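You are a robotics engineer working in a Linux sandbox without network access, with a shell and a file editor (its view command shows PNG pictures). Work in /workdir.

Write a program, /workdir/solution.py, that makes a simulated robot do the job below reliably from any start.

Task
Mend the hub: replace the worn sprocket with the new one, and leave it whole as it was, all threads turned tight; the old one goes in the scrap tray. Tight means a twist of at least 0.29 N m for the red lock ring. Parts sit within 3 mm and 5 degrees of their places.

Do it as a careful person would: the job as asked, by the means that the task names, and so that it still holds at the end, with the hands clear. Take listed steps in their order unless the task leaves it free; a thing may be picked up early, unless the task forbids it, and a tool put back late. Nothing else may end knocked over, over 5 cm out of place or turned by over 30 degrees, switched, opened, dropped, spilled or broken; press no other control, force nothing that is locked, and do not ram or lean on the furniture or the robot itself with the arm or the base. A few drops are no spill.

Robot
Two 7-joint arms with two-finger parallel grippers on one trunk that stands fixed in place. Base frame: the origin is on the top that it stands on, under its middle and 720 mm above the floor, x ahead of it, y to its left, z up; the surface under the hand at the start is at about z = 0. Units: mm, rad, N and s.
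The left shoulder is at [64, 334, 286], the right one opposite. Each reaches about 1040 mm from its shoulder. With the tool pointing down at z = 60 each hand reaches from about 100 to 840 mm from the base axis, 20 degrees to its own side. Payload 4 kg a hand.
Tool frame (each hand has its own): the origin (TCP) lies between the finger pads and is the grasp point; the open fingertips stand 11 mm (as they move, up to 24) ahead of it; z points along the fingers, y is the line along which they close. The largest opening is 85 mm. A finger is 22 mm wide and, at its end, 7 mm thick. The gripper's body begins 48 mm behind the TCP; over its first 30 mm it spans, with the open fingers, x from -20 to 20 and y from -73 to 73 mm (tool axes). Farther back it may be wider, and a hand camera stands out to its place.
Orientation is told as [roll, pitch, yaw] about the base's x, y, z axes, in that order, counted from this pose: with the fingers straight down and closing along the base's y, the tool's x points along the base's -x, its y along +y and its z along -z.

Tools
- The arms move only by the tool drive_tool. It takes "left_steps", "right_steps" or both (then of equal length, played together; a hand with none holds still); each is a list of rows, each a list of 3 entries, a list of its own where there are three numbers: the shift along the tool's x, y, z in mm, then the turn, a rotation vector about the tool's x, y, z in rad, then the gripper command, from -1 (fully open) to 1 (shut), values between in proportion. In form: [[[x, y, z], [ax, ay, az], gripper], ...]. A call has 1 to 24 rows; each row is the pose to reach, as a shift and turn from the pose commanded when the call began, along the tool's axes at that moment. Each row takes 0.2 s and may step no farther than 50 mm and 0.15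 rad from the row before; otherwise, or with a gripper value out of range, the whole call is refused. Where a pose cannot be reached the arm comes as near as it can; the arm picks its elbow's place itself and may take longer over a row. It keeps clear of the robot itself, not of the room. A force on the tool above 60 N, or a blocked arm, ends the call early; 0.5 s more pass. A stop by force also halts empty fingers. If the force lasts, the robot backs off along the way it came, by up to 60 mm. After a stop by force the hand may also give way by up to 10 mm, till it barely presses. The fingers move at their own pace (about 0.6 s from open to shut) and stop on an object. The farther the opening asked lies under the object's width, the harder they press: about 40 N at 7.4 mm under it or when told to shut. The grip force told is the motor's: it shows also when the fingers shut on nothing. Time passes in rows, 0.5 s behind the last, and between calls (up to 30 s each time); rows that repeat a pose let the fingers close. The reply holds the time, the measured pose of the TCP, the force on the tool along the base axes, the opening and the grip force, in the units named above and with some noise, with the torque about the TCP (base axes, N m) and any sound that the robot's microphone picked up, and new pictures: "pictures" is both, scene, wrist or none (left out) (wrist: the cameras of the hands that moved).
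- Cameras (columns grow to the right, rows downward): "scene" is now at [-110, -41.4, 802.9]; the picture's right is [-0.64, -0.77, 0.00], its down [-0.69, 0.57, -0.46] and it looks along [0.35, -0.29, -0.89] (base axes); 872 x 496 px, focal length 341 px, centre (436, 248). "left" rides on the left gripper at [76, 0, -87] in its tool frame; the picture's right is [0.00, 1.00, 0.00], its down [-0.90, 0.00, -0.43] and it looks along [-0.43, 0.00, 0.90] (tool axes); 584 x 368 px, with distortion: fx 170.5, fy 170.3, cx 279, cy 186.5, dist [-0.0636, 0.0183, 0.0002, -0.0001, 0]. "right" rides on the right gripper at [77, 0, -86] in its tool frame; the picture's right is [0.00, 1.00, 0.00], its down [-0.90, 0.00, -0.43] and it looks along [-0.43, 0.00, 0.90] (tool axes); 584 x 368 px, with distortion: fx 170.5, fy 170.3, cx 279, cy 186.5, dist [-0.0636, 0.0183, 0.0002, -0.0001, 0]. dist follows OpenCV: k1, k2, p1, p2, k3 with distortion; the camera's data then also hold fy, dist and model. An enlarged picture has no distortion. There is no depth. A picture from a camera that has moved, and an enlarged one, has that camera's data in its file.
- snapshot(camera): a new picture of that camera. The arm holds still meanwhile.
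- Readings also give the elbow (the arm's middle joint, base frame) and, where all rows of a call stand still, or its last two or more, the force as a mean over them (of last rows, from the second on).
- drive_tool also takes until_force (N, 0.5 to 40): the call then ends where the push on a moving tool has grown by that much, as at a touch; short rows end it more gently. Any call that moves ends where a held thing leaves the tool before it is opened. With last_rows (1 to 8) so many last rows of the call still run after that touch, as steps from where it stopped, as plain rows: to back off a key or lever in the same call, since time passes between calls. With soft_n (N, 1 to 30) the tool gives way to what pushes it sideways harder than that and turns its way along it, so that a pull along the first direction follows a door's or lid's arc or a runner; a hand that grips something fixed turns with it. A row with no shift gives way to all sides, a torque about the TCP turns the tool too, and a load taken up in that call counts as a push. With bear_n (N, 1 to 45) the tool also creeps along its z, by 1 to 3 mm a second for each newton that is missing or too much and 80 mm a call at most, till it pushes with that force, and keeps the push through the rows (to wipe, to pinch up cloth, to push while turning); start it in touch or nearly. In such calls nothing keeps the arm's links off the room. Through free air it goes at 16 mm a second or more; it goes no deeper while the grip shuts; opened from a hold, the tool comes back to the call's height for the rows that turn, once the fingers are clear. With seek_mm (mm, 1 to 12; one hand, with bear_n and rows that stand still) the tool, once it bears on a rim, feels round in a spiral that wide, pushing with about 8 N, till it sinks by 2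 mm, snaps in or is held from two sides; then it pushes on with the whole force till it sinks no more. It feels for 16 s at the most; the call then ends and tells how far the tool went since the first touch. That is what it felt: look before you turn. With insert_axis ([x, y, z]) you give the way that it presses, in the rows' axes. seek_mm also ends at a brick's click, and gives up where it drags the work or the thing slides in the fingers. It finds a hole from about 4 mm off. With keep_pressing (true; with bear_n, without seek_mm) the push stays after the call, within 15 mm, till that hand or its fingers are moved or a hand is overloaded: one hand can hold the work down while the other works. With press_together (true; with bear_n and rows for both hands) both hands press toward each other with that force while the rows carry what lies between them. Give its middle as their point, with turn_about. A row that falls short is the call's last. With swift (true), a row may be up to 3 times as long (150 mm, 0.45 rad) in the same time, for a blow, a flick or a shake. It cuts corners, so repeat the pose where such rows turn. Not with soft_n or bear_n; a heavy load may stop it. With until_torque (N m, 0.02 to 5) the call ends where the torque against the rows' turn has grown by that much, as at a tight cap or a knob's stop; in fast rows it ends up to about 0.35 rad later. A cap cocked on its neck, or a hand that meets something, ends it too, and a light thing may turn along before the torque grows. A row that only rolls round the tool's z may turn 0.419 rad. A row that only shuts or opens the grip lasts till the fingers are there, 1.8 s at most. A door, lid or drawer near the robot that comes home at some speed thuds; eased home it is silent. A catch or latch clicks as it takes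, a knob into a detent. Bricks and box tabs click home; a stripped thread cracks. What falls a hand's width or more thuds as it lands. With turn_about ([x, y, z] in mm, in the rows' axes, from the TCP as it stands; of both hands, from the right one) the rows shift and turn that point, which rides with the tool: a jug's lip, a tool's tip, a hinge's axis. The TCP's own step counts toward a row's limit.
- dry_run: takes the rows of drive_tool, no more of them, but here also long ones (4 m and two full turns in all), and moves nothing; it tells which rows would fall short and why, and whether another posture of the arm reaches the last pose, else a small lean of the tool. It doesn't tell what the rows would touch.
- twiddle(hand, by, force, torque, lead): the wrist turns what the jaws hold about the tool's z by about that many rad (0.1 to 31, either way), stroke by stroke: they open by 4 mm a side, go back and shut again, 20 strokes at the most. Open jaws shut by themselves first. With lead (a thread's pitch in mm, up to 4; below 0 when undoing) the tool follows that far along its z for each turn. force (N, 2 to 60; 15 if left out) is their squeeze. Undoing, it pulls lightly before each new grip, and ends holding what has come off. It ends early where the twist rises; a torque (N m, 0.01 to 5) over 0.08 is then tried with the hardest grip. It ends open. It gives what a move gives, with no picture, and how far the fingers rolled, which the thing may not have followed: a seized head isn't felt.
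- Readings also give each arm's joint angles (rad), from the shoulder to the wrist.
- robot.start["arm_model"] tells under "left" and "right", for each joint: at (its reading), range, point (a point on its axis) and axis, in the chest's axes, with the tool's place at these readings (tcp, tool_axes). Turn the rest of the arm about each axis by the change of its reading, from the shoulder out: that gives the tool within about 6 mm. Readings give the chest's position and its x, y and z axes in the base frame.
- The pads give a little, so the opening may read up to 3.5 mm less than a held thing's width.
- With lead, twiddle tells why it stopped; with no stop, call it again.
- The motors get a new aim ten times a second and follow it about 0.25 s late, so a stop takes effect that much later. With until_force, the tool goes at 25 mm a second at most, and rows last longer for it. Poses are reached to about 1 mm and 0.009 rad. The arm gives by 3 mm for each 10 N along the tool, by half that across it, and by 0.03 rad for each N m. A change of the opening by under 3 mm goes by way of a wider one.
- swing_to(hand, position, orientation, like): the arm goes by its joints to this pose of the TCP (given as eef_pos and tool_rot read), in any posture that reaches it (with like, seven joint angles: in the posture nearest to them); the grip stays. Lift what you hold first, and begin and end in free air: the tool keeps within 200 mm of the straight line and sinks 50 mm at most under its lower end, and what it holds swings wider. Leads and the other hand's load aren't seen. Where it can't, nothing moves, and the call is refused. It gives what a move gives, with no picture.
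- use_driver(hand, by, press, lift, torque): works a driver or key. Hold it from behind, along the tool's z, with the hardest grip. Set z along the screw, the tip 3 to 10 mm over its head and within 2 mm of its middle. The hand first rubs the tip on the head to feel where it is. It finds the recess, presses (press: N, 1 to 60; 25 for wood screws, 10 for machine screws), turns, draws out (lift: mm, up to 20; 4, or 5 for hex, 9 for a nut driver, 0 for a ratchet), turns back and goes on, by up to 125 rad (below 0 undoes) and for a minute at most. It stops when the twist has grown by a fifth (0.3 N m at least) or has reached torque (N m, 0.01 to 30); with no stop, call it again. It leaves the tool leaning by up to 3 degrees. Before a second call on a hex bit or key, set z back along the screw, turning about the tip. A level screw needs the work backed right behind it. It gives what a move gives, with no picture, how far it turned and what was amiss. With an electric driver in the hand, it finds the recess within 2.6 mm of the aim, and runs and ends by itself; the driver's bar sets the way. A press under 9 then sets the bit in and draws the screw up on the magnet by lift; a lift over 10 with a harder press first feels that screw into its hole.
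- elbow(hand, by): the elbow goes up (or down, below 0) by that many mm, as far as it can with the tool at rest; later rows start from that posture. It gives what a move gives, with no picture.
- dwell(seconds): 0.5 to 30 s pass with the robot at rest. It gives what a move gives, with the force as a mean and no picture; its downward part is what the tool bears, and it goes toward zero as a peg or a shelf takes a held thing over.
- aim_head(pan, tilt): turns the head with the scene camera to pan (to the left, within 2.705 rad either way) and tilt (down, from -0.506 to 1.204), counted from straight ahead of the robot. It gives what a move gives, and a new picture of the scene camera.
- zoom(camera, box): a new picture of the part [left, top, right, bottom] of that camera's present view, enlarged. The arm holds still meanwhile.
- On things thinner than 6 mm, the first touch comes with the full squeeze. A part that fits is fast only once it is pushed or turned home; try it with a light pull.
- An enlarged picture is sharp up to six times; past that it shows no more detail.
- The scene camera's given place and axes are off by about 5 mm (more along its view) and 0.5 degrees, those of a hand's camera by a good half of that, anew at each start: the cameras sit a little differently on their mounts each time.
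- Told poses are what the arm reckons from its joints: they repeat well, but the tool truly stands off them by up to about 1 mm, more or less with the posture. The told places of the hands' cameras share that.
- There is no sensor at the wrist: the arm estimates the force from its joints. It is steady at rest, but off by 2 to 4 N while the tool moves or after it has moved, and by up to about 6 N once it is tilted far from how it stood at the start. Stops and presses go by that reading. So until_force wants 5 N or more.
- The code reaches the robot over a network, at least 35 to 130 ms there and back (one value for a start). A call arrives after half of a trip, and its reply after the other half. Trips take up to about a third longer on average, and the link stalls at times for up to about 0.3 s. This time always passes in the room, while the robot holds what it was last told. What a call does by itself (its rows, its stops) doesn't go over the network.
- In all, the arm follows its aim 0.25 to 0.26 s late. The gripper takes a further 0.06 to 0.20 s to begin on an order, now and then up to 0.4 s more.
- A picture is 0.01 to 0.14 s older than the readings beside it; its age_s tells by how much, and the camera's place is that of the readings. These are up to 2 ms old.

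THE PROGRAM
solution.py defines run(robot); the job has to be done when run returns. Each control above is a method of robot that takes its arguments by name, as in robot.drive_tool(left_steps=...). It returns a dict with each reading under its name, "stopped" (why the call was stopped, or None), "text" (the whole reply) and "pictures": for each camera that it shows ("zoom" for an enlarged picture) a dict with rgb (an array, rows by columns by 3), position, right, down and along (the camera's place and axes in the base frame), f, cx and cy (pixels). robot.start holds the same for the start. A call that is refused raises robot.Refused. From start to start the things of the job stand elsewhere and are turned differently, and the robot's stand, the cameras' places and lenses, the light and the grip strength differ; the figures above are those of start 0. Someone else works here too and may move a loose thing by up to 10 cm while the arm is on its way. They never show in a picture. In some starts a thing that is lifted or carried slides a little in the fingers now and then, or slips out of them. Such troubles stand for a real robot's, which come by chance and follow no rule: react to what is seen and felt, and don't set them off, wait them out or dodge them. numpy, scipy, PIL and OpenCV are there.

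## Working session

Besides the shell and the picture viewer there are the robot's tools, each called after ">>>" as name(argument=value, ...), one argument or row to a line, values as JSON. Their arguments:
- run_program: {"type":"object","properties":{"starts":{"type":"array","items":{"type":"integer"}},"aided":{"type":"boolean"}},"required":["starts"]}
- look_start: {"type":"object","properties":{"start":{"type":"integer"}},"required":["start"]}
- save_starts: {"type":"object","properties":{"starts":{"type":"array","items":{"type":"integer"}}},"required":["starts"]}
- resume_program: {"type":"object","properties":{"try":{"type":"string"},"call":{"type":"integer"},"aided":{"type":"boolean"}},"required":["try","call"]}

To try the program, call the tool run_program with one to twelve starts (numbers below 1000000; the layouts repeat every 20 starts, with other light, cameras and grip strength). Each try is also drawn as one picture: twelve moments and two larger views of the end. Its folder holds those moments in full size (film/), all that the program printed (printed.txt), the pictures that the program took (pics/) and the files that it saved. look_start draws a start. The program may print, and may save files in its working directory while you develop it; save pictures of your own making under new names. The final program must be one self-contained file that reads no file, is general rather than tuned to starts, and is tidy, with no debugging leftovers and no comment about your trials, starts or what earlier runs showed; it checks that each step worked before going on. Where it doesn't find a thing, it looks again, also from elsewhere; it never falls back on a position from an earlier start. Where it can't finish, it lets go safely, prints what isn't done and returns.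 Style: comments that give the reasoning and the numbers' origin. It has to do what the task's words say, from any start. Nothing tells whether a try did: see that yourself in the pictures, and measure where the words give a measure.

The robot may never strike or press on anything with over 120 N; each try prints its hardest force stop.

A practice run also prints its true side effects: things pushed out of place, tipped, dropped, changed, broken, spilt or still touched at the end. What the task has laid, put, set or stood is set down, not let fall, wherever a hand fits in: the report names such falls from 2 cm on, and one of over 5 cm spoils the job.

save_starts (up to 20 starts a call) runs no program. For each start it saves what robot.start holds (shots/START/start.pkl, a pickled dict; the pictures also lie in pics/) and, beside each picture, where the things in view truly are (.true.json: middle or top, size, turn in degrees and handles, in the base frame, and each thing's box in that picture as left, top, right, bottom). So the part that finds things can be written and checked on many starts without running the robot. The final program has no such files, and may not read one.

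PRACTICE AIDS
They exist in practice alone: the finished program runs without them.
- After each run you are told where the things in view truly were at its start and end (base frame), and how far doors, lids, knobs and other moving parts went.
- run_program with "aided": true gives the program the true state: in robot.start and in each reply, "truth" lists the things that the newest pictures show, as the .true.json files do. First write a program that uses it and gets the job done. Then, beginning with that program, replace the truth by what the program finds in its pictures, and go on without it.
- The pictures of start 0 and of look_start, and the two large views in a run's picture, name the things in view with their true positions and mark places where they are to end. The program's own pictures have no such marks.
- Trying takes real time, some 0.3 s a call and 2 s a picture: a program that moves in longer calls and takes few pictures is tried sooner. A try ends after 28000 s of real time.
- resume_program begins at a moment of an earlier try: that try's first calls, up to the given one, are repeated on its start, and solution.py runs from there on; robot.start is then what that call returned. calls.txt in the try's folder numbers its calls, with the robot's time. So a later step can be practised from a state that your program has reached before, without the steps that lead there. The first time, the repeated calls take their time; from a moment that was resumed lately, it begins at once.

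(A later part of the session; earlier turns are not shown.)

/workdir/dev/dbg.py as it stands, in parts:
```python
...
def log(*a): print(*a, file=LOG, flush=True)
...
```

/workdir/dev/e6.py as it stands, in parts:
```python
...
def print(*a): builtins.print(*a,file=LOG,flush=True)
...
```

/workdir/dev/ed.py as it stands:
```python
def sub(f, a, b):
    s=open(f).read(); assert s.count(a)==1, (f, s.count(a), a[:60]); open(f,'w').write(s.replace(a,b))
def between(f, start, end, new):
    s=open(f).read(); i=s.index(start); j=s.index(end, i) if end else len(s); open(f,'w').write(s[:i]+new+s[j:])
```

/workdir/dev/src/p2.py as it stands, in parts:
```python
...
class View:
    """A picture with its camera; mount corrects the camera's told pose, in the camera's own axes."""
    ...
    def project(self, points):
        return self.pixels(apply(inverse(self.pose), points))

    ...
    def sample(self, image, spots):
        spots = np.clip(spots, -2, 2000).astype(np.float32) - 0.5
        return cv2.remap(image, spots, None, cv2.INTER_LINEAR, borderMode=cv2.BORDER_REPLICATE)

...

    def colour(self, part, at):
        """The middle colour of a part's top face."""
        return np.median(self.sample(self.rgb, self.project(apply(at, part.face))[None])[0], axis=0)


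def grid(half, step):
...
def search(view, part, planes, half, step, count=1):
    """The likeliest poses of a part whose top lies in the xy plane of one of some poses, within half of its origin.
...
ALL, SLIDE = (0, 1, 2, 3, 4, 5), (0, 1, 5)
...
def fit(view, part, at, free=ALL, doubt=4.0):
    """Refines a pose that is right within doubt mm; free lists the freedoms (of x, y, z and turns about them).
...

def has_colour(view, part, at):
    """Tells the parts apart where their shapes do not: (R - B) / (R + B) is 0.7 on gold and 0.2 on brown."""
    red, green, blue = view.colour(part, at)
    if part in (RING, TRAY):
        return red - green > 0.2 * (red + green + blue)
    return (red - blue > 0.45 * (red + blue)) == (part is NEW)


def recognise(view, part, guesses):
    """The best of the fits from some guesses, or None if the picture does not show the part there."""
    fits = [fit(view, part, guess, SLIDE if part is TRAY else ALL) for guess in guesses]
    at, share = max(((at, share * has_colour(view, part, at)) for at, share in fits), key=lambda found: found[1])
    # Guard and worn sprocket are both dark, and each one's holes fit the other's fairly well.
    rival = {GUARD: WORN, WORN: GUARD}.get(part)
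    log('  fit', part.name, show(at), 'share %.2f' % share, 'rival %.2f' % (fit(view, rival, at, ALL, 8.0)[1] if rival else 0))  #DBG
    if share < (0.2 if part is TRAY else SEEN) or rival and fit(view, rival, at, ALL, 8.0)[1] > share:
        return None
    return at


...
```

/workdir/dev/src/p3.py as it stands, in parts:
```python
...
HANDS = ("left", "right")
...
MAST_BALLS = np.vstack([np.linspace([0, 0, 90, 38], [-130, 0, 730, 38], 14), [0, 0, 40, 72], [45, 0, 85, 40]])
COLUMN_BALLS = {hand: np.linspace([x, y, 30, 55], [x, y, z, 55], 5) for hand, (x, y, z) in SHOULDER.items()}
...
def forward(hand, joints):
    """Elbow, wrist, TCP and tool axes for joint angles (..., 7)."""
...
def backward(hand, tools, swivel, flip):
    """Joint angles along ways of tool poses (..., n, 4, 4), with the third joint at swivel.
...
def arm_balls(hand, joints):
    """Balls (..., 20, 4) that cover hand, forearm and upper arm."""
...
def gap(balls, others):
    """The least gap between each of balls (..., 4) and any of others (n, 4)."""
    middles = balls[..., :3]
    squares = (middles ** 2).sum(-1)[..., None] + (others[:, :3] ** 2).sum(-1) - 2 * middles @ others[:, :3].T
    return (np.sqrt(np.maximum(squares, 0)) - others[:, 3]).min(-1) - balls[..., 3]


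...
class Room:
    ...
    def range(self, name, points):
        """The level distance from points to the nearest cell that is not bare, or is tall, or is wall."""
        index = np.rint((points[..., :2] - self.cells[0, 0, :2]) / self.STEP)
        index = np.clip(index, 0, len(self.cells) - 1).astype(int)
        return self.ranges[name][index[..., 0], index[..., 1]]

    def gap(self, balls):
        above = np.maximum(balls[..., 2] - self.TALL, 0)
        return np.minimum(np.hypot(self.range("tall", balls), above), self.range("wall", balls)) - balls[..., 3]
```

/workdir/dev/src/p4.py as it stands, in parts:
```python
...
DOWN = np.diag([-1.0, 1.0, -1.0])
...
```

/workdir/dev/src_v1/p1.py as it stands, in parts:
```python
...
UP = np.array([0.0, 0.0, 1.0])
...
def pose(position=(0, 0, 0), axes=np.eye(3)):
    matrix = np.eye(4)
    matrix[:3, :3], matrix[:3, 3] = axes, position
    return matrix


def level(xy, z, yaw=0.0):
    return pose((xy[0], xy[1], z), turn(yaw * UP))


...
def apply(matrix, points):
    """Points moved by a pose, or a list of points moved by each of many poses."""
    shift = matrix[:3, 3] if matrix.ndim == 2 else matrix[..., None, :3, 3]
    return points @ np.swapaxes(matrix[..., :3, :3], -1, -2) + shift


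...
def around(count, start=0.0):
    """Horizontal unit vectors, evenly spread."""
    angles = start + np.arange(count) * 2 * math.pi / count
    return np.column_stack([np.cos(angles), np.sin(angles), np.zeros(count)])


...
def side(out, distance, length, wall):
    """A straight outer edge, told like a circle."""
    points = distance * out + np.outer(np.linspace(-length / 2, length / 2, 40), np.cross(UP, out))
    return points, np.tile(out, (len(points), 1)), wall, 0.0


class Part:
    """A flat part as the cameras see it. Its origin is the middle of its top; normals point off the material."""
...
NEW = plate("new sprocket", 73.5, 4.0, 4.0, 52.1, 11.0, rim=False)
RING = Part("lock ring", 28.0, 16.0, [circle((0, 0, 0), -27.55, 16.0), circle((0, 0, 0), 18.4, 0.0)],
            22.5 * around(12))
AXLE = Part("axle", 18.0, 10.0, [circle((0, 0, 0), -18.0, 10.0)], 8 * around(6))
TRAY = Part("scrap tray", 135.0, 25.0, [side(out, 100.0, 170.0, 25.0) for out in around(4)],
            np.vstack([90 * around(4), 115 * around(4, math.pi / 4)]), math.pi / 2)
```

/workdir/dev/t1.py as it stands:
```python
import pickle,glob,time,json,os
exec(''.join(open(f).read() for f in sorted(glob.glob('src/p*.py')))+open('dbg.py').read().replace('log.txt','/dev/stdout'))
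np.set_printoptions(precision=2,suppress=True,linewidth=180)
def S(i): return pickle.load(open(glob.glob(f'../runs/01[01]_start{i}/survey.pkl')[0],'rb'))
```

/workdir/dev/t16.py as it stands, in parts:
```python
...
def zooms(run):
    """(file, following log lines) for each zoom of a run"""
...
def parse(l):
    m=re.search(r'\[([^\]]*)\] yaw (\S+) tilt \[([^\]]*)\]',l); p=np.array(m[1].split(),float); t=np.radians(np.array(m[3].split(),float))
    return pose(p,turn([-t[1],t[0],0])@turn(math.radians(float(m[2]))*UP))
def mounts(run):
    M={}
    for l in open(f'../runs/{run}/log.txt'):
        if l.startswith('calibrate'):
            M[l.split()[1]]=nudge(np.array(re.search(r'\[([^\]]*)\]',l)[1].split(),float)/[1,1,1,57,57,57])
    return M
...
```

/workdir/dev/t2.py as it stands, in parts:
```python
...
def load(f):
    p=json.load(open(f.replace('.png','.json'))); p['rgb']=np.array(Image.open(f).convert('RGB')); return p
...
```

View /tmp/a.png

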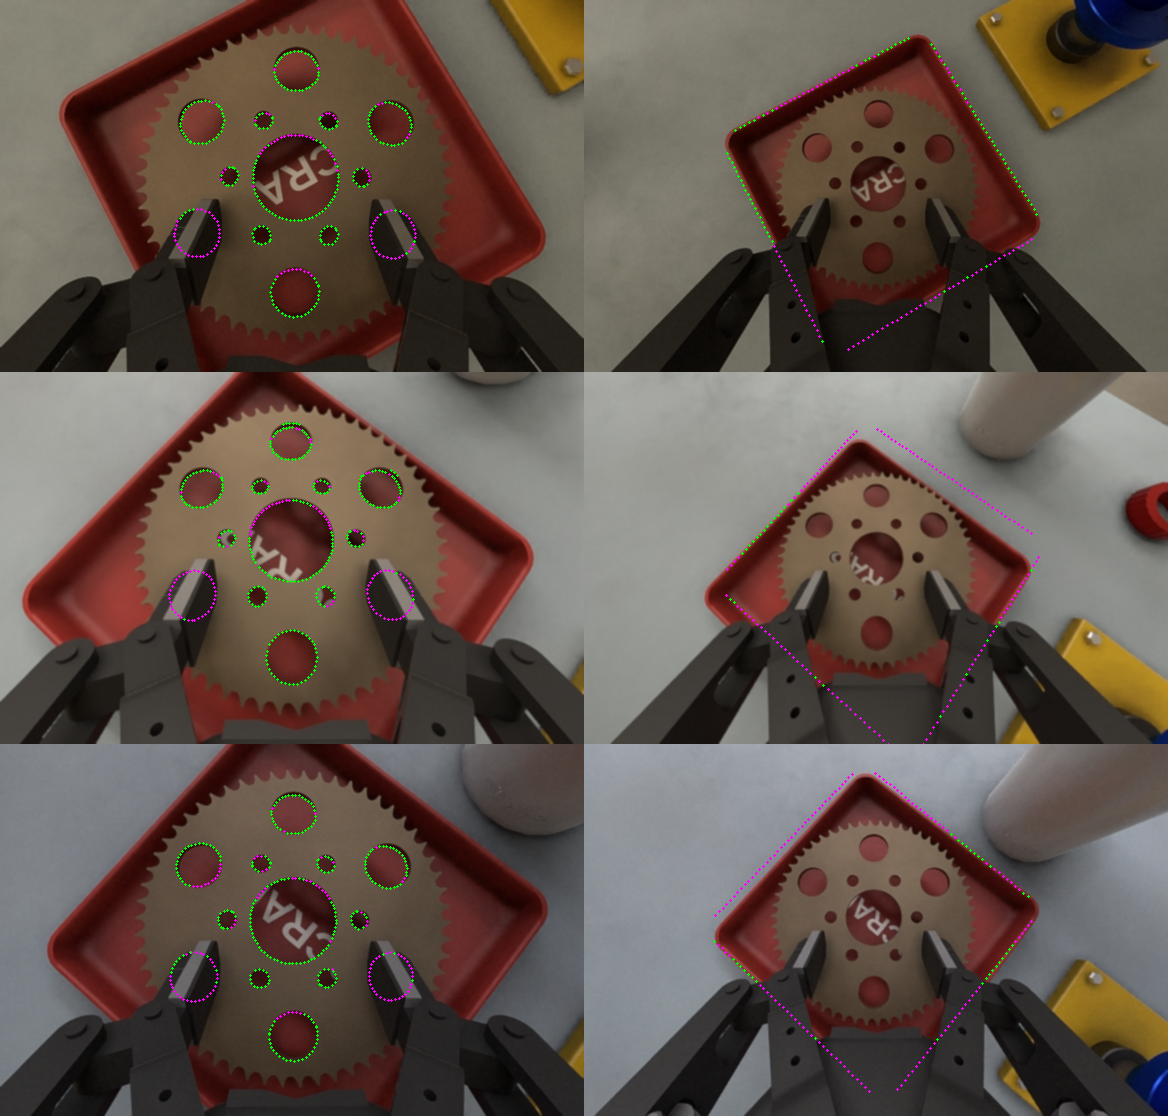

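```bash
cd /workdir/runs; grep -n "36[2-6]\.[0-9] s" 014_start65/calls.txt; grep -n "18[0-1]\.[0-9] s" 014_start63/calls.txt; for s in 60 62 63 64 65 66 67 72 74 75 76 79; do grep -h "measure.*scrap" 014_start$s/log.txt | cut -c1-120 | head -2; grep -h "^way tray" 014_start$s/log.txt | head -1; done
cat > /workdir/solution.py <<'E'
def run(robot):
    s = robot.start
    for k in ('left_eef_pos','right_eef_pos','left_joint angles','right_joint angles','left_elbow','right_elbow'): print(k, s[k])
    if s['left_eef_pos'][2] < 400:
        tries = [('left', [224.3,-81.19,z], [0,0,-0.349], [0.56,0.67,-1.,1.75,0.63,1.09,1.72]) for z in (360, 260)]
    else:
        tries = [('right', [327.,173.5,z], [0.002, 0.518, 2.049], [1.43,1.08,0.5,0.75,-0.02,1.7,-2.2]) for z in (260, 200)]
    for hand, p, o, like in tries:
        try:
            r = robot.swing_to(hand=hand, position=p, orientation=o, like=like)
            print('ok', r['text'][:600])
        except robot.Refused as e:
            print('refused', e)
E
```

```text
196:196 362.0 s drive_tool
197:197 365.0 s swing_to
198:198 365.9 s drive_tool
107:107 180.1 s swing_to
108:108 181.0 s drive_tool
measure scene scrap tray [ 282.6 -348.2   25. ] yaw -0.5 tilt [0. 0.] 
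way tray [ 274.6 -338.5    8. ] yaw 100.0 tilt [0. 0.] 0.1889876093565302
measure scene scrap tray [ 245.3 -388.8   25. ] yaw -0.3 tilt [0. 0.] 
way tray [ 239.  -385.9    8. ] yaw 100.0 tilt [0. 0.] 0.2268829004447161
measure scene scrap tray [ 239.7 -179.9   25. ] yaw 0.2 tilt [0. 0.] 
measure right scrap tray [ 241.2 -181.5   25. ] yaw 0.1 tilt [0. 0.] ERR [ 1.2 -1.5 -0.5] yaw 0.1 true tilt 0
way tray [ 235.5 -179.     8. ] yaw 40.0 tilt [0. 0.] 0.03343370276924354
measure scene scrap tray [ 281.8 -224.5   25. ] yaw -0.1 tilt [0. 0.] 
measure left scrap tray [ 288.8 -228.1   25. ] yaw -0.2 tilt [0. 0.] ERR [-1.2  1.9 -0.5] yaw -0.2 true tilt 0
way tray [ 284.4 -228.9    8. ] yaw -20.0 tilt [0. 0.] 0.1640717822944382
measure scene scrap tray [146.7 161.4  25. ] yaw 45.4 tilt [0. 0.] 
measure right scrap tray [149.1 158.   25. ] yaw 45.3 tilt [0. 0.] ERR [ 1.1 -5.  -0.5] yaw 0.3 true tilt 0
way tray [150.8 160.4   8. ] yaw 80.0 tilt [0. 0.] 0.44391388702482726
measure scene scrap tray [364.1 100.3  25. ] yaw -0.3 tilt [0. 0.] 
measure left scrap tray [368.3 111.7  25. ] yaw -0.2 tilt [0. 0.] ERR [-1.7  1.7 -0.5] yaw -0.2 true tilt 0
way tray [366.6 112.7   8. ] yaw 0.0 tilt [0. 0.] 0.0007626034707843398
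measure scene scrap tray [261.6  50.8  25. ] yaw 0.3 tilt [0. 0.] 
measure left scrap tray [272.9  61.5  25. ] yaw -1.0 tilt [0. 0.] ERR [ 2.9  1.5 -0.5] yaw -1.0 true tilt 0
way tray [266.2  58.2   8. ] yaw -60.0 tilt [0. 0.] 0.1879654809123883
measure scene scrap tray [ 233.1 -375.5   25. ] yaw -0.3 tilt [0. 0.] 
measure left scrap tray [ 237.9 -376.4   25. ] yaw -0.5 tilt [0. 0.] ERR [-2.1  3.6 -0.5] yaw -0.5 true tilt 0
way tray [ 238.6 -375.8    8. ] yaw 40.0 tilt [0. 0.] 0.6091142512582675
measure scene scrap tray [ 272.5 -325.2   25. ] yaw 0.2 tilt [0. 0.] 
measure left scrap tray [ 292.8 -327.5   25. ] yaw 0.2 tilt [0. 0.] ERR [ 2.8  2.5 -0.5] yaw 0.2 true tilt 0
way tray [ 284.7 -326.9    8. ] yaw 20.0 tilt [0. 0.] 0.46891167264604383
measure scene scrap tray [ 281.5 -331.4   25. ] yaw -0.1 tilt [0. 0.] 
measure left scrap tray [ 289.  -327.2   25. ] yaw -0.9 tilt [0. 0.] ERR [-1.   2.8 -0.5] yaw -0.9 true tilt 0
way tray [ 285.1 -326.3    8. ] yaw 20.0 tilt [0. 0.] 0.24938636842907466
measure scene scrap tray [361.9  59.   25. ] yaw 0.1 tilt [0. 0.] 
measure left scrap tray [367.6  57.1  25. ] yaw 0.4 tilt [0. 0.] ERR [-2.4 -2.9 -0.5] yaw 0.4 true tilt 0
way tray [367.7  59.1   8. ] yaw 0.0 tilt [0. 0.] 0.00032521583738229773
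measure scene scrap tray [ 290.1 -328.6   25. ] yaw -0.2 tilt [0. 0.] 
measure left scrap tray [ 290.2 -327.    25. ] yaw -0.1 tilt [0. 0.] ERR [ 0.2  3.  -0.5] yaw -0.1 true tilt 0
way tray [ 284.8 -327.1    8. ] yaw 20.0 tilt [0. 0.] 0.3078579252372164
```

>>> resume_program(
  try="014_start65",
  call=197,
)

```text
start 65: the program ran to its end; ended at 366 s after 2 calls; force stops 0; side effects: none; picture: runs/015_start65/film.png
truly, at the start (base frame, mm): new sprocket middle [374.0, 547.0, 21.0], turned -156.0 degrees; black chain guard middle [290.0, 347.0, 67.0], turned -135.0 degrees; red lock ring middle [290.0, 347.0, 79.0], turned -135.0 degrees; worn sprocket middle [290.0, 347.0, 60.0], turned -135.0 degrees; scrap tray top [148.0, 163.0, 4.0], turned -135.0 degrees; sprocket rest middle [374.0, 547.0, 10.0], turned -156.0 degrees; leaflet middle [539.0, 255.0, 133.0], turned -134.0 degrees
truly, at the end (base frame, mm): new sprocket middle [290.0, 347.0, 60.0], turned 165.0 degrees; black chain guard middle [290.0, 346.0, 67.0], turned -135.0 degrees; red lock ring middle [223.0, -80.0, 8.0], turned 152.0 degrees; worn sprocket middle [149.0, 159.0, 6.0], turned -79.0 degrees; scrap tray top [148.0, 163.0, 4.0], turned -135.0 degrees; leaflet middle [539.0, 255.0, 133.0], turned -134.0 degrees; scrap tray middle [148.0, 163.0, 13.0], turned -135.0 degrees
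left_eef_pos [366.4, 169.5, 349.8]
right_eef_pos [234.6, -137.6, 479.4]
left_joint angles [-0.213, 0.396, -0.929, 1.422, 0.162, 1.691, 2.225]
right_joint angles [0.775, -0.105, -0.047, 1.403, -0.003, 1.838, 2.318]
left_elbow [212.1, 371.1, 675.9]
right_elbow [32.1, -364.9, 704.0]
refused it found no way there; nothing moved
refused it found no way there; nothing moved
```

>>> resume_program(
  try="014_start63",
  call=107,
)

```text
start 63: the program ran to its end; ended at 180 s after 2 calls; force stops 0; side effects: none; picture: runs/016_start63/film.png
truly, at the start (base frame, mm): new sprocket middle [341.0, 149.0, 21.0], turned -63.0 degrees; black chain guard middle [210.0, 50.0, 67.0], turned -90.0 degrees; red lock ring middle [210.0, 50.0, 79.0], turned -90.0 degrees; worn sprocket middle [210.0, 50.0, 60.0], turned -90.0 degrees; scrap tray top [240.0, -180.0, 4.0], turned -90.0 degrees; sprocket rest middle [341.0, 149.0, 10.0], turned -63.0 degrees; leaflet middle [616.0, -10.0, 133.0], turned -77.0 degrees; scrap tray middle [240.0, -180.0, 13.0], turned -90.0 degrees
truly, at the end (base frame, mm): new sprocket middle [341.0, 149.0, 21.0], turned -63.0 degrees; black chain guard middle [338.0, 381.0, 5.0], turned -140.0 degrees; red lock ring middle [16.0, 182.0, 8.0], turned 0.0 degrees; worn sprocket middle [244.0, -182.0, 6.0], turned -79.0 degrees; scrap tray top [240.0, -180.0, 4.0], turned -90.0 degrees; leaflet middle [616.0, -10.0, 133.0], turned -77.0 degrees; scrap tray middle [240.0, -180.0, 13.0], turned -90.0 degrees; sprocket rest middle [341.0, 149.0, 10.0], turned -63.0 degrees
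left_eef_pos [315.2, 282.2, 480.0]
right_eef_pos [401.5, -57.5, 248.7]
left_joint angles [-0.463, -0.105, -0.534, 1.384, -0.056, 1.848, 3.058]
right_joint angles [0.599, 0.661, -0.009, 1.19, -0.091, 1.703, 0.195]
left_elbow [15.0, 314.1, 704.0]
right_elbow [277.1, -189.0, 618.0]
refused it found no way there; nothing moved
refused it found no way there; nothing moved
```

```bash
cd /workdir/dev; cat > t17.py <<'E'
from t1 import *
import re
def arr(s): return np.array(s.replace(',',' ').split(),float)
def ob(h,j):
    return np.vstack([arm_balls(h,j),np.r_[forward(h,j)[2]+15*UP,55]])
res=[]
for f in sorted(glob.glob('../runs/014_*/log.txt')):
    st=int(f.split('start')[1].split('/')[0]); s=S(20+st%20)
    rest={h:np.array(s['state'][h+'_joint angles']) if 'state' in s else None for h in HANDS} if isinstance(s,dict) else None
    if rest is None or rest['left'] is None: print(type(s), s.keys() if isinstance(s,dict) else len(s)); break
E
python3 t17.py; cat t9.py; cat t14.py
```

```text
from t2 import *
import sys
def setup(i):
    s=S(i); st=s['state']; v=View(s['survey']['pictures']['scene'])
    H=search(v,GUARD,[level((450,0),71)],650,2.5)[0]; N=search(v,NEW,[level((450,0),23)],650,2.5)[0]
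    r=v.reds(); Y=search(v,TRAY,[level((450,0),25)],650,4)[0]; Y,q=fit(v,TRAY,Y,SLIDE,8)
    P=Planner(); P.hub=H; P.at={GUARD:H,WORN:raised(H,-9),RING:raised(H,16),NEW:N,TRAY:Y}; P.joints={h:np.array(st[h+'_joint angles']) for h in HANDS}
    known=np.vstack([arm_balls(h,P.joints[h]) for h in HANDS]+[MAST_BALLS,*COLUMN_BALLS.values(),[*H[:2,3],40,100],[*N[:2,3],15,80],[*Y[:2,3],12,130]])
    P.room=Room(v,H,known); return P
def sim(P,part,place,hc):
    t0=time.time()
    try: hand,grip,sw,fl=P.plan_take(part,place,hc)
    except Trouble as e: return 'FAIL '+part.name,None
    g,gc=P.goals(part,place); w,wc=P.carries(part,P.at[part],g); r=P.rate(hand,w@grip,sw,fl); k=np.argmin(r+gc+wc)
    q=backward(hand,w[k]@grip,sw,fl); d=lambda T:round(math.degrees(math.atan2(T[1,2],T[0,2])))
    o='%s %s%s %.1f%s j%.2f c%d'%(part.name[:2],hand[0].upper(),'' if part is RING else '%d>%d'%(d(P.at[part]@grip),d(g[k]@grip)),sw,'+-'[fl<0],joint_room(q),P.clearance(hand,q))+(' @%d'%apart(g[k],P.hub) if place=='bench' else '')
    if time.time()-t0>2: o+=' T%d'%(time.time()-t0)
    P.at[part]=g[k]; return o,hand
if __name__=='__main__':
  assert np.allclose(grips(GUARD)[0][:3,2],[.7071,0,-.7071],atol=1e-3) and grips(GUARD)[0][2,0]>0
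  for i in range(20,40):
    P=setup(i); hc={h:0 for h in HANDS}
    o=P.options(np.array([rolled(P.at[RING]@g,np.linspace(0,-STROKE,9)) for g in grips(RING)]),hc)
    out=['stroke %s %.2f'%(o[0][1][0],o[0][0]) if o else 'NOSTROKE']
    for part,place in((RING,'bench'),(GUARD,'bench'),(WORN,'tray'),(NEW,'hub'),(GUARD,'hub'),(RING,'hub')):
        t,hand=sim(P,part,place,hc); out.append(t); hc={h:0.3*(h!=hand) for h in HANDS}
    print(i,' | '.join(out),flush=True)
from t9 import *
def sim(P,part,place,hc,state):
    t0=time.time()
    plan=P.plan_take(part,place,hc)
    if not plan: return 'FAIL '+part.name,None
    hand,grip,sw,fl,goal=plan
    q0=backward(hand,raised(P.at[part]@grip,max(160-(P.at[part]@grip)[2,3],40))[None],sw,fl)[0]
    r=P.routes(hand,state.get(hand,P.joints[hand]),q0)
    g,gc=P.goals(part,place); w,wc=P.carries(part,P.at[part],g); c=P.rate(hand,w@grip,sw,fl); k=np.argmin(c+gc+wc)
    q=backward(hand,w[k]@grip,sw,fl); state.clear(); state[hand]=q[-1]
    o='%s %s %.1f%s r%d j%.2f c%d,%d'%(part.name[:2],hand[0].upper(),sw,'+-'[fl<0],len(r),joint_room(q),*P.gaps(hand,q))+(' @%d'%apart(g[k],P.hub) if place=='bench' else '')
    if time.time()-t0>2: o+=' T%d'%(time.time()-t0)
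    P.at[part]=g[k]; return o,hand
for i in map(int,sys.argv[1:]) if sys.argv[1:] else range(20,40):
    P=setup(i); hc={h:0 for h in HANDS}; st={}
    o=P.options(np.array([rolled(P.at[RING]@g,np.linspace(0,-STROKE,9)) for g in grips(RING)]),hc)
    out=['%s %.2f'%(o[0][1][0],o[0][0]) if o else 'NOSTROKE']; hc={h:0.7*(h!=o[0][1]) for h in HANDS}
    P.kept=P.plan_take(GUARD,'bench',hc)[-1]
    for part,place in((RING,'bench'),(GUARD,'bench'),(WORN,'tray'),(NEW,'hub'),(GUARD,'hub'),(RING,'hub')):
        t,hand=sim(P,part,place,hc,st); out.append(t); hc={h:0.3*(h!=hand) for h in HANDS}
    print(i,' | '.join(out),flush=True)
```

```bash
cd /workdir/dev; cat > t17.py <<'E'
from t1 import *
import re
def arr(s): return np.array(s.replace(',',' ').split(),float)
def ob(h,j):
    return np.vstack([arm_balls(h,j),np.r_[forward(h,j)[2]+15*UP,55]])
res=[]
for f in sorted(glob.glob('../runs/014_*/log.txt')):
    st=int(f.split('start')[1].split('/')[0]); s=S(20+st%20)['state']
    rest={h:np.array(s[h+'_joint angles']) for h in HANDS}
    L=open(f).read().split('\n'); cur=dict(rest)
    for i,l in enumerate(L):
        m=re.match(r'   #\d+ \S+ (swing|drive) \d+ (\w) .* \S+ \S+ \[([^\]]*)\] ',l)
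        if m and len(arr(m[3]))==7:
            h='left' if m[2]=='l' else 'right'; o=HANDS[h=='left']; j=arr(m[3])
            g=gap(arm_balls(h,j),ob(o,rest[o])).min(); g0=gap(arm_balls(h,j),arm_balls(o,rest[o])).min(); gm=gap(arm_balls(h,j),np.vstack([MAST_BALLS,COLUMN_BALLS[o]])).min()
            res.append((g,g0,gm,st,m[1],l.split()[0]))
for r in sorted(res)[:12]: print('%.0f %.0f %.0f'%r[:3],r[3:])
print()
for r in sorted(res,key=lambda r:r[2])[:8]: print('%.0f %.0f %.0f'%r[:3],r[3:])
for st,h,tool,sw in ((65,'left',level((224.3,-81.2),360,-.349)@pose(axes=DOWN),-1.),(65,'left',level((224.3,-81.2),260,-.349)@pose(axes=DOWN),-1.),(65,'left',level((224.3,-81.2),160,-.349)@pose(axes=DOWN),-1.),(65,'left',level((224.3,-81.2),85,-.349)@pose(axes=DOWN),-1.))+tuple((63,'right',pose((327,173.5,z),Rotation.from_euler('xyz',[0,.518,2.049]).as_matrix()@DOWN),.5) for z in (260,200,160)):
    s=S(20+st%20)['state']; o=HANDS[h=='left']; j=backward(h,tool[None],sw,1)[0]; r=np.array(s[o+'_joint angles'])
    print(st,tool[2,3],j,'%.0f %.0f'%(gap(arm_balls(h,j),ob(o,r)).min(),gap(arm_balls(h,j),arm_balls(o,r)).min()))
for i in range(20,40):
    s=S(i)['state']; print(i,s['left_eef_pos'],s['right_eef_pos'])
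E
python3 t17.py
```

```text
-18 38 94 (63, 'swing', '#116')
-10 22 161 (63, 'swing', '#139')
9 45 98 (64, 'swing', '#67')
16 16 71 (65, 'swing', '#18')
24 75 103 (75, 'drive', '#120')
35 35 36 (63, 'swing', '#161')
36 37 125 (65, 'swing', '#20')
37 85 104 (64, 'drive', '#122')
38 38 45 (63, 'drive', '#55')
38 70 158 (63, 'drive', '#76')
40 41 59 (65, 'swing', '#19')
42 42 36 (63, 'drive', '#171')

168 170 -28 (75, 'drive', '#26')
208 208 -28 (60, 'drive', '#26')
204 204 -28 (79, 'drive', '#26')
204 204 -28 (79, 'drive', '#36')
204 204 -28 (79, 'drive', '#204')
178 180 -26 (64, 'drive', '#222')
200 200 -25 (74, 'drive', '#201')
202 202 -24 (74, 'drive', '#26')
65 360.0 [ 0.57  0.44 -1.    1.31  0.37  1.58  1.97] -63 -63
65 260.0 [ 0.55  0.51 -1.    1.57  0.44  1.3   1.88] -57 -57
65 160.0 [ 0.56  0.67 -1.    1.75  0.63  1.09  1.72] -54 -12
65 85.0 [ 0.58  0.83 -1.    1.83  0.85  0.98  1.54] 4 41
63 260.0 [ 1.38  1.03  0.5   0.51  0.01  1.96 -2.13] -34 -20
63 200.0 [ 1.42  1.05  0.5   0.68 -0.01  1.78 -2.17] -23 13
63 160.0 [ 1.43  1.07  0.5   0.76 -0.02  1.69 -2.19] -8 46
20 [265.8, 171.2, 480.2] [304.7, -417.8, 479.2]
21 [317.5, 365.3, 480.1] [281.7, -192.8, 479.5]
22 [249.7, 152.8, 480.1] [278.6, -472.2, 480.0]
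23 [298.6, 226.8, 480.2] [275.1, -184.4, 479.8]
24 [300.3, 231.9, 481.0] [306.7, -247.3, 479.7]
25 [271.4, 481.4, 480.5] [223.5, -126.4, 480.2]
26 [319.9, 314.9, 480.1] [281.3, -193.5, 480.3]
27 [317.7, 361.8, 480.7] [293.6, -214.5, 480.1]
28 [279.9, 191.5, 480.2] [308.6, -406.9, 480.1]
29 [316.4, 365.6, 480.7] [252.0, -154.4, 479.9]
30 [319.4, 328.8, 479.9] [255.3, -159.7, 479.5]
31 [312.0, 268.6, 479.8] [288.5, -206.6, 479.7]
32 [243.0, 145.0, 480.0] [274.1, -476.8, 480.1]
33 [319.5, 333.7, 480.5] [261.5, -166.8, 479.8]
34 [285.9, 201.3, 479.6] [300.5, -427.9, 479.5]
35 [274.8, 182.7, 479.7] [320.3, -337.6, 480.0]
36 [303.2, 239.2, 480.2] [301.0, -232.2, 480.3]
37 [319.0, 351.9, 480.0] [283.1, -196.1, 479.7]
38 [266.9, 173.5, 480.0] [309.3, -402.3, 480.6]
39 [285.5, 201.4, 480.2] [313.7, -388.5, 480.5]
```

```bash
cd /workdir/runs; grep -h -B7 -A16 "TROUBLE" 014_start64/log.txt | cut -c1-250; echo =====; grep -h -m1 -B7 -A14 "TROUBLE" 014_start60/log.txt | cut -c1-250; echo; grep -l "TROUBLE" 01[2]_*/log.txt | while read f; do echo $f; grep -h TROUBLE $f | cut -c1-150 | uniq -c | head -4; done
```

```text
width chain guard 72.0
way hub [260.6  -0.5  71. ] yaw 30.2 tilt [0. 0.] 0.23955042303019267
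   #142 224.9 drive 9 l [126.2, 146.0, 64.8] [-0.004, 0.527, -1.394] F [1.3, 2.8, 0.8] Tz 0.11 w 72.0 0.0 [ 1.6   0.65  0.43  2.19 -0.2   0.89 -2.77]  
   #143 zoom left
  fit chain guard [125.3 171.6  17.1] yaw 38.1 tilt [-5.8  4.2] share 0.71 rival 0.47
load chain guard [125.3 171.6  17.1] yaw 38.1 tilt [-5.8  4.2] slid [  1.53  -4.48 -32.67  -6.78  -1.88  -2.2 ] ERR [ 0.7 -0.7  4.6] yaw -0.9 true tilt 4
   #144 226.3 drive 14 l [126.2, 146.8, 64.4] [-0.003, 0.529, -1.394] F [1.3, 1.1, 3.6] Tz 0.25 w 0.0 32.8 [ 1.6   0.65  0.43  2.19 -0.2   0.89 -2.77] stopped in row 1 (left hand): the held thing left the tool; the commanded pose is now the  
TROUBLE stopped in row 1 (left hand): the held thing left the tool; the commanded pose is now the measured one
   #145 227.9 drive 2 l [126.2, 146.6, 64.4] [-0.003, 0.529, -1.394] F [1.4, 1.2, 3.3] Tz 0.21 w 79.9 0.1   
   #146 232.3 drive 10 l [126.3, 147.0, 160.2] [-0.004, 0.527, -1.395] F [1.0, -0.7, 1.6] Tz 0.17 w 79.9 0.1 [ 1.67  0.4   0.5   2.12 -0.08  1.19 -2.86]  
   #147 233.0 drive 1 l [126.2, 147.3, 160.0] [-0.003, 0.529, -1.395] F [0.9, -0.9, 1.5] Tz 0.17 w 79.9 0.1   
   #148 zoom left
  fit chain guard [124.9 171.9   9.2] yaw 43.0 tilt [-0.1  0.1] share 0.80 rival 0.35
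measure left chain guard [124.9 171.9   9. ] yaw 43.0 tilt [0. 0.] ERR [ 0.9 -0.1 -0.5] yaw -0.0 true tilt 0
take chain guard left [152.4 163.4  22.9] yaw 163.0 tilt [-27.4   8.4] -0.5 1
travel [152.35 163.45 160.  ] 2 [ 0.33  0.37 -0.5   2.19 -0.1   1.09  2.67]
   #149 250.0 swing 0 l [151.9, 163.3, 160.0] [0.0, 0.522, -0.297] F [-0.4, 0.8, 2.9] Tz 0.08 w 79.9 0.1 [ 0.29  0.39 -0.55  2.17 -0.08  1.08  2.64]  
   #150 250.7 drive 1 l [153.0, 163.3, 160.1] [0.0, 0.522, -0.297] F [-0.5, 1.1, 3.4] Tz 0.07 w 79.9 0.0   
   #151 251.7 drive 2 l [153.0, 163.3, 160.0] [0.0, 0.522, -0.297] F [-0.7, 1.2, 3.3] Tz 0.05 w 82.8 0.0   
   #152 zoom left
  fit chain guard [125.  171.5   9.1] yaw 42.9 tilt [-0.3 -0.1] share 0.83 rival 0.47
measure left chain guard [125.  171.5   9. ] yaw 42.9 tilt [0. 0.] ERR [ 1.  -0.5 -0.5] yaw -0.1 true tilt 0
   #153 253.3 drive 4 l [152.1, 163.6, 52.5] [0.0, 0.525, -0.296] F [1.7, 1.1, 2.1] Tz 0.14 w 82.8 0.0   
   #154 zoom left
=====
measure left chain guard [ 259.5 -100.4   71. ] yaw 30.0 tilt [0. 0.] ERR [-0.5 -0.4 -0.5] yaw -0.0 true tilt 0
   #72 141.5 drive 2 l [284.9, -87.0, 91.6] [-0.003, 0.522, 0.522] F [0.3, 2.5, -0.3] Tz 0.04 w 83.5 0.1   
   #73 142.6 drive 2 l [285.0, -87.1, 84.5] [-0.003, 0.522, 0.522] F [0.2, 2.6, -1.2] Tz 0.19 w 83.5 0.1   
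   #74 144.3 drive 2 l [284.4, -86.4, 86.1] [-0.002, 0.524, 0.52] F [-1.6, 5.0, 2.2] Tz 0.09 w 72.0 27.6   
width chain guard 72.0
way bench [392.  109.7   9. ] yaw 40.0 tilt [0. 0.] 0.6563257680578846
   #76 147.6 drive 8 l [285.6, -86.9, 121.7] [-0.001, 0.522, 0.522] F [0.4, 1.0, 0.1] Tz -0.14 w 0.0 20.2  stopped in row 8 (left hand): the held thing left the tool; the commanded pose is now the  
TROUBLE stopped in row 8 (left hand): the held thing left the tool; the commanded pose is now the measured one
   #77 149.3 drive 2 l [285.5, -86.9, 121.5] [-0.001, 0.522, 0.522] F [0.5, 1.5, 0.4] Tz -0.12 w 79.2 0.1   
   #78 151.4 drive 4 l [285.3, -86.3, 160.7] [-0.003, 0.522, 0.522] F [0.6, 1.1, 0.7] Tz -0.24 w 79.2 0.1   
   #79 152.2 drive 1 l [285.3, -86.3, 160.3] [-0.001, 0.522, 0.522] F [0.6, 1.6, 0.3] Tz -0.17 w 79.2 0.0   
   #80 zoom left
  fit chain guard [ 260.1 -105.6  108.7] yaw 32.4 tilt [-1.  -8.8] share 0.17 rival 0.32
   #81 snapshot left
   #82 zoom left
  fit chain guard [ 259.2 -100.4   71.3] yaw 29.6 tilt [-0. -0.] share 0.80 rival 0.58
measure left chain guard [ 259.2 -100.4   71. ] yaw 29.6 tilt [0. 0.] ERR [-0.8 -0.4 -0.5] yaw -0.4 true tilt 0
take chain guard left [ 234.2 -114.6   84.9] yaw 29.6 tilt [24.9 14.1] 0.0 1
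travel [ 234.17 -114.57  260.  ] 2 [ 1.49  0.69  0.    1.51  0.5   1.23 -2.25]
   #83 161.4 drive 3 l [285.0, -86.0, 260.1] [-0.001, 0.52, 0.522] F [0.4, 2.1, 0.9] Tz -0.1 w 79.2 0.1   
   #84 174.2 swing 0 l [234.1, -115.1, 259.6] [0.005, 0.522, -2.618] F [-1.8, 1.5, -1.9] Tz -0.17 w 79.2 0.1 [ 1.51  0.57  0.04  1.36  0.46  1.45 -2.11]  
   #85 175.4 drive 3 l [234.4, -113.3, 160.6] [-0.003, 0.527, -2.63] F [-1.2, 0.7, -0.7] Tz -0.07 w 79.2 0.0   

012_start16/log.txt
      1 TROUBLE stopped in row 8 (left hand): the held thing left the tool; the commanded pose is now the measured one
      1 TROUBLE the worn sprocket has been moved
      2 TROUBLE the fingers missed the worn sprocket
      3 TROUBLE no hand can bring the worn sprocket to the tray
012_start21/log.txt
      2 TROUBLE the lock ring does not go tight
012_start25/log.txt
      1 TROUBLE the chain guard is nowhere to be seen
      2 TROUBLE the right hand has no clear way
      6 TROUBLE no hand can bring the worn sprocket to the tray
012_start32/log.txt
      1 TROUBLE the lock ring cannot be brought to the bench in this grip
      1 TROUBLE the left hand has no clear way
      1 TROUBLE the lock ring cannot be brought to the bench in this grip
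      2 TROUBLE the left hand has no clear way
```

```bash
cd /workdir/dev; cat ed.py; cat > /tmp/e.py <<'E'
from ed import *
# colour
sub('src/p1.py','''TRAY = Part("scrap tray", 135.0, 25.0, [side(out, 100.0, 170.0, 25.0) for out in around(4)],
            np.vstack([90 * around(4), 115 * around(4, math.pi / 4)]), math.pi / 2)''','''TRAY = Part("scrap tray", 135.0, 25.0, [side(out, 100.0, 170.0, 25.0) for out in around(4)],
            np.vstack([side(out, 93.0, 170.0, 0.0)[0] for out in around(4)]), math.pi / 2)''')
sub('src/p2.py','''
    def colour(self, part, at):
        """The middle colour of a part's top face."""
        return np.median(self.sample(self.rgb, self.project(apply(at, part.face))[None])[0], axis=0)
''','')
between('src/p2.py','def has_colour','def recognise','''def has_colour(view, part, at):
    """Tells the parts apart where their shapes do not: (R - B) / (R + B) is 0.7 on gold and 0.2 on brown."""
    red, green, blue = view.sample(view.rgb, view.project(apply(at, part.face))[None])[0].T + 1
    if part in (RING, TRAY):    # the hand and its load may hide more than half of these
        return np.mean(red - green > 0.2 * (red + green + blue)) > 0.3
    return (np.median((red - blue) / (red + blue)) > 0.45) == (part is NEW)


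''')
E
python3 /tmp/e.py; cat > t18.py <<'E'
from t16 import *
for run in sorted(glob.glob('../runs/014_*')):
    run=run.split('/')[-1]; M=mounts(run); Z=zooms(run)
    for f,cam,ls in [z for z in Z if z[2] and 'fit scrap' in z[2][0]][:5]:
        v=View(load(f),M.get(cam,np.eye(4))); g=parse(ls[0])
        gs=[g,*search(v,TRAY,[g],25,1.25 if cam in HANDS else 2.0)]
        o=[]
        for x in gs:
            at,sh=fit(v,TRAY,x,SLIDE); r,gg,b=v.sample(v.rgb,v.project(apply(at,TRAY.face))[None])[0].T+1
            o.append('%s sh %.2f red %.2f'%(at[:2,3].round(),sh,np.mean(r-gg>0.2*(r+gg+b))))
        print(run[-2:],cam,*o,sep=' | ')
E
python3 t18.py
```

```text
60 | scene | [ 283. -348.] sh 0.40 red 0.88 | [ 283. -348.] sh 0.40 red 0.88
60 | left | [ 271. -331.] sh 0.18 red 0.50 | [ 292. -328.] sh 0.50 red 0.38
60 | left | [ 291. -328.] sh 0.50 red 0.38 | [ 292. -328.] sh 0.50 red 0.38
60 | left | [ 160. -470.] sh 0.04 red 0.12 | [ 133. -468.] sh 0.06 red 0.00
62 | scene | [ 245. -389.] sh 0.38 red 0.75 | [ 245. -381.] sh 0.38 red 0.75
62 | left | [ 239. -385.] sh 0.19 red 0.62 | [ 242. -378.] sh 0.46 red 0.50
62 | left | [ 242. -378.] sh 0.43 red 0.50 | [ 242. -378.] sh 0.41 red 0.50
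62 | left | [ 364. -520.] sh 0.04 red 0.12 | [ 354. -523.] sh 0.06 red 0.00
62 | left | [ 109. -264.] sh 0.03 red 0.12 | [ 121. -272.] sh 0.06 red 0.00
63 | scene | [ 240. -180.] sh 0.43 red 1.00 | [ 240. -180.] sh 0.42 red 1.00
63 | right | [ 241. -182.] sh 0.48 red 0.62 | [ 241. -182.] sh 0.47 red 0.62
64 | scene | [ 282. -225.] sh 0.51 red 1.00 | [ 282. -225.] sh 0.51 red 1.00
64 | left | [ 289. -228.] sh 0.50 red 0.88 | [ 289. -228.] sh 0.50 red 0.88
65 | scene | [147. 161.] sh 0.61 red 1.00 | [147. 161.] sh 0.61 red 1.00
65 | right | [149. 158.] sh 0.50 red 0.62 | [149. 158.] sh 0.50 red 0.62
65 | right | [149. 158.] sh 0.50 red 0.62 | [149. 158.] sh 0.50 red 0.62
65 | right | [150. 158.] sh 0.50 red 0.62 | [150. 158.] sh 0.50 red 0.62
65 | right | [149. 157.] sh 0.50 red 0.62 | [149. 157.] sh 0.50 red 0.62
66 | scene | [364. 100.] sh 0.60 red 1.00 | [364. 100.] sh 0.60 red 1.00
66 | left | [368. 112.] sh 0.50 red 0.88 | [368. 112.] sh 0.50 red 0.88
66 | left | [368. 111.] sh 0.50 red 0.75 | [368. 111.] sh 0.50 red 0.75
66 | left | [368. 111.] sh 0.50 red 0.75 | [368. 111.] sh 0.50 red 0.75
66 | left | [369. 112.] sh 0.47 red 0.88 | [369. 112.] sh 0.45 red 0.88
67 | scene | [262.  51.] sh 0.60 red 1.00 | [262.  51.] sh 0.60 red 1.00
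67 | left | [273.  62.] sh 0.45 red 0.75 | [273.  58.] sh 0.43 red 0.75
67 | left | [273.  62.] sh 0.44 red 0.62 | [273.  58.] sh 0.44 red 0.62
67 | left | [273.  61.] sh 0.45 red 0.62 | [273.  61.] sh 0.45 red 0.62
67 | left | [273.  61.] sh 0.44 red 0.75 | [273.  61.] sh 0.44 red 0.75
72 | scene | [ 233. -376.] sh 0.32 red 0.88 | [ 233. -376.] sh 0.32 red 0.88
72 | left | [ 238. -376.] sh 0.48 red 0.75 | [ 242. -376.] sh 0.45 red 0.75
72 | left | [ 238. -377.] sh 0.48 red 0.62 | [ 242. -377.] sh 0.44 red 0.62
72 | left | [ 238. -377.] sh 0.47 red 0.62 | [ 242. -377.] sh 0.43 red 0.62
72 | left | [ 238. -376.] sh 0.48 red 0.62 | [ 238. -376.] sh 0.48 red 0.62
74 | scene | [ 272. -325.] sh 0.34 red 1.00 | [ 272. -325.] sh 0.34 red 1.00
74 | left | [ 293. -328.] sh 0.46 red 0.50 | [ 289. -328.] sh 0.44 red 0.62
75 | scene | [ 281. -331.] sh 0.56 red 1.00 | [ 282. -331.] sh 0.56 red 1.00
75 | left | [ 289. -327.] sh 0.43 red 0.62 | [ 292. -327.] sh 0.46 red 0.75
76 | scene | [362.  59.] sh 0.60 red 1.00 | [362.  59.] sh 0.60 red 1.00
76 | left | [368.  57.] sh 0.50 red 0.75 | [368.  57.] sh 0.50 red 0.75
79 | scene | [ 290. -329.] sh 0.48 red 1.00 | [ 290. -329.] sh 0.43 red 1.00
79 | left | [ 290. -327.] sh 0.47 red 0.62 | [ 286. -327.] sh 0.44 red 0.62Traceback (most recent call last):
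  File "/tmp/e.py", line 1, in <module>
    from ed import *
ModuleNotFoundError: No module named 'ed'
```

```bash
cd /workdir/dev; cat ed.py | head -20; PYTHONPATH=. python3 /tmp/e.py && python3 t18.py | awk -F'|' '{print $1,$2,$3,$4}' | awk 'NR%2==0' | head -30
```

```text
def sub(f, a, b):
    s=open(f).read(); assert s.count(a)==1, (f, s.count(a), a[:60]); open(f,'w').write(s.replace(a,b))
def between(f, start, end, new):
    s=open(f).read(); i=s.index(start); j=s.index(end, i) if end else len(s); open(f,'w').write(s[:i]+new+s[j:])
60   left   [ 271. -331.] sh 0.18 red 0.42   [ 292. -328.] sh 0.50 red 0.51
60   left   [ 160. -470.] sh 0.04 red 0.10   [ 133. -468.] sh 0.06 red 0.10
62   left   [ 239. -385.] sh 0.19 red 0.61   [ 242. -378.] sh 0.46 red 0.67
62   left   [ 364. -520.] sh 0.04 red 0.15   [ 354. -523.] sh 0.06 red 0.06
63   scene   [ 240. -180.] sh 0.43 red 1.00   [ 240. -180.] sh 0.42 red 1.00
64   scene   [ 282. -225.] sh 0.51 red 1.00   [ 282. -225.] sh 0.51 red 1.00
65   scene   [147. 161.] sh 0.61 red 1.00   [147. 161.] sh 0.61 red 1.00
65   right   [149. 158.] sh 0.50 red 0.64   [149. 158.] sh 0.50 red 0.64
65   right   [149. 157.] sh 0.50 red 0.65   [149. 157.] sh 0.50 red 0.65
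66   left   [368. 112.] sh 0.50 red 0.72   [368. 112.] sh 0.50 red 0.72
66   left   [368. 111.] sh 0.50 red 0.70   [368. 111.] sh 0.50 red 0.70
67   scene   [262.  51.] sh 0.60 red 1.00   [262.  51.] sh 0.60 red 1.00
67   left   [273.  62.] sh 0.44 red 0.69   [273.  58.] sh 0.44 red 0.69
67   left   [273.  61.] sh 0.44 red 0.68   [273.  61.] sh 0.44 red 0.68
72   left   [ 238. -376.] sh 0.48 red 0.71   [ 242. -376.] sh 0.45 red 0.71
72   left   [ 238. -377.] sh 0.47 red 0.66   [ 242. -377.] sh 0.43 red 0.66
74   scene   [ 272. -325.] sh 0.34 red 1.00   [ 272. -325.] sh 0.34 red 1.00
75   scene   [ 281. -331.] sh 0.56 red 1.00   [ 282. -331.] sh 0.56 red 1.00
76   scene   [362.  59.] sh 0.60 red 1.00   [362.  59.] sh 0.60 red 1.00
79   scene   [ 290. -329.] sh 0.48 red 1.00   [ 290. -329.] sh 0.43 red 1.00
```

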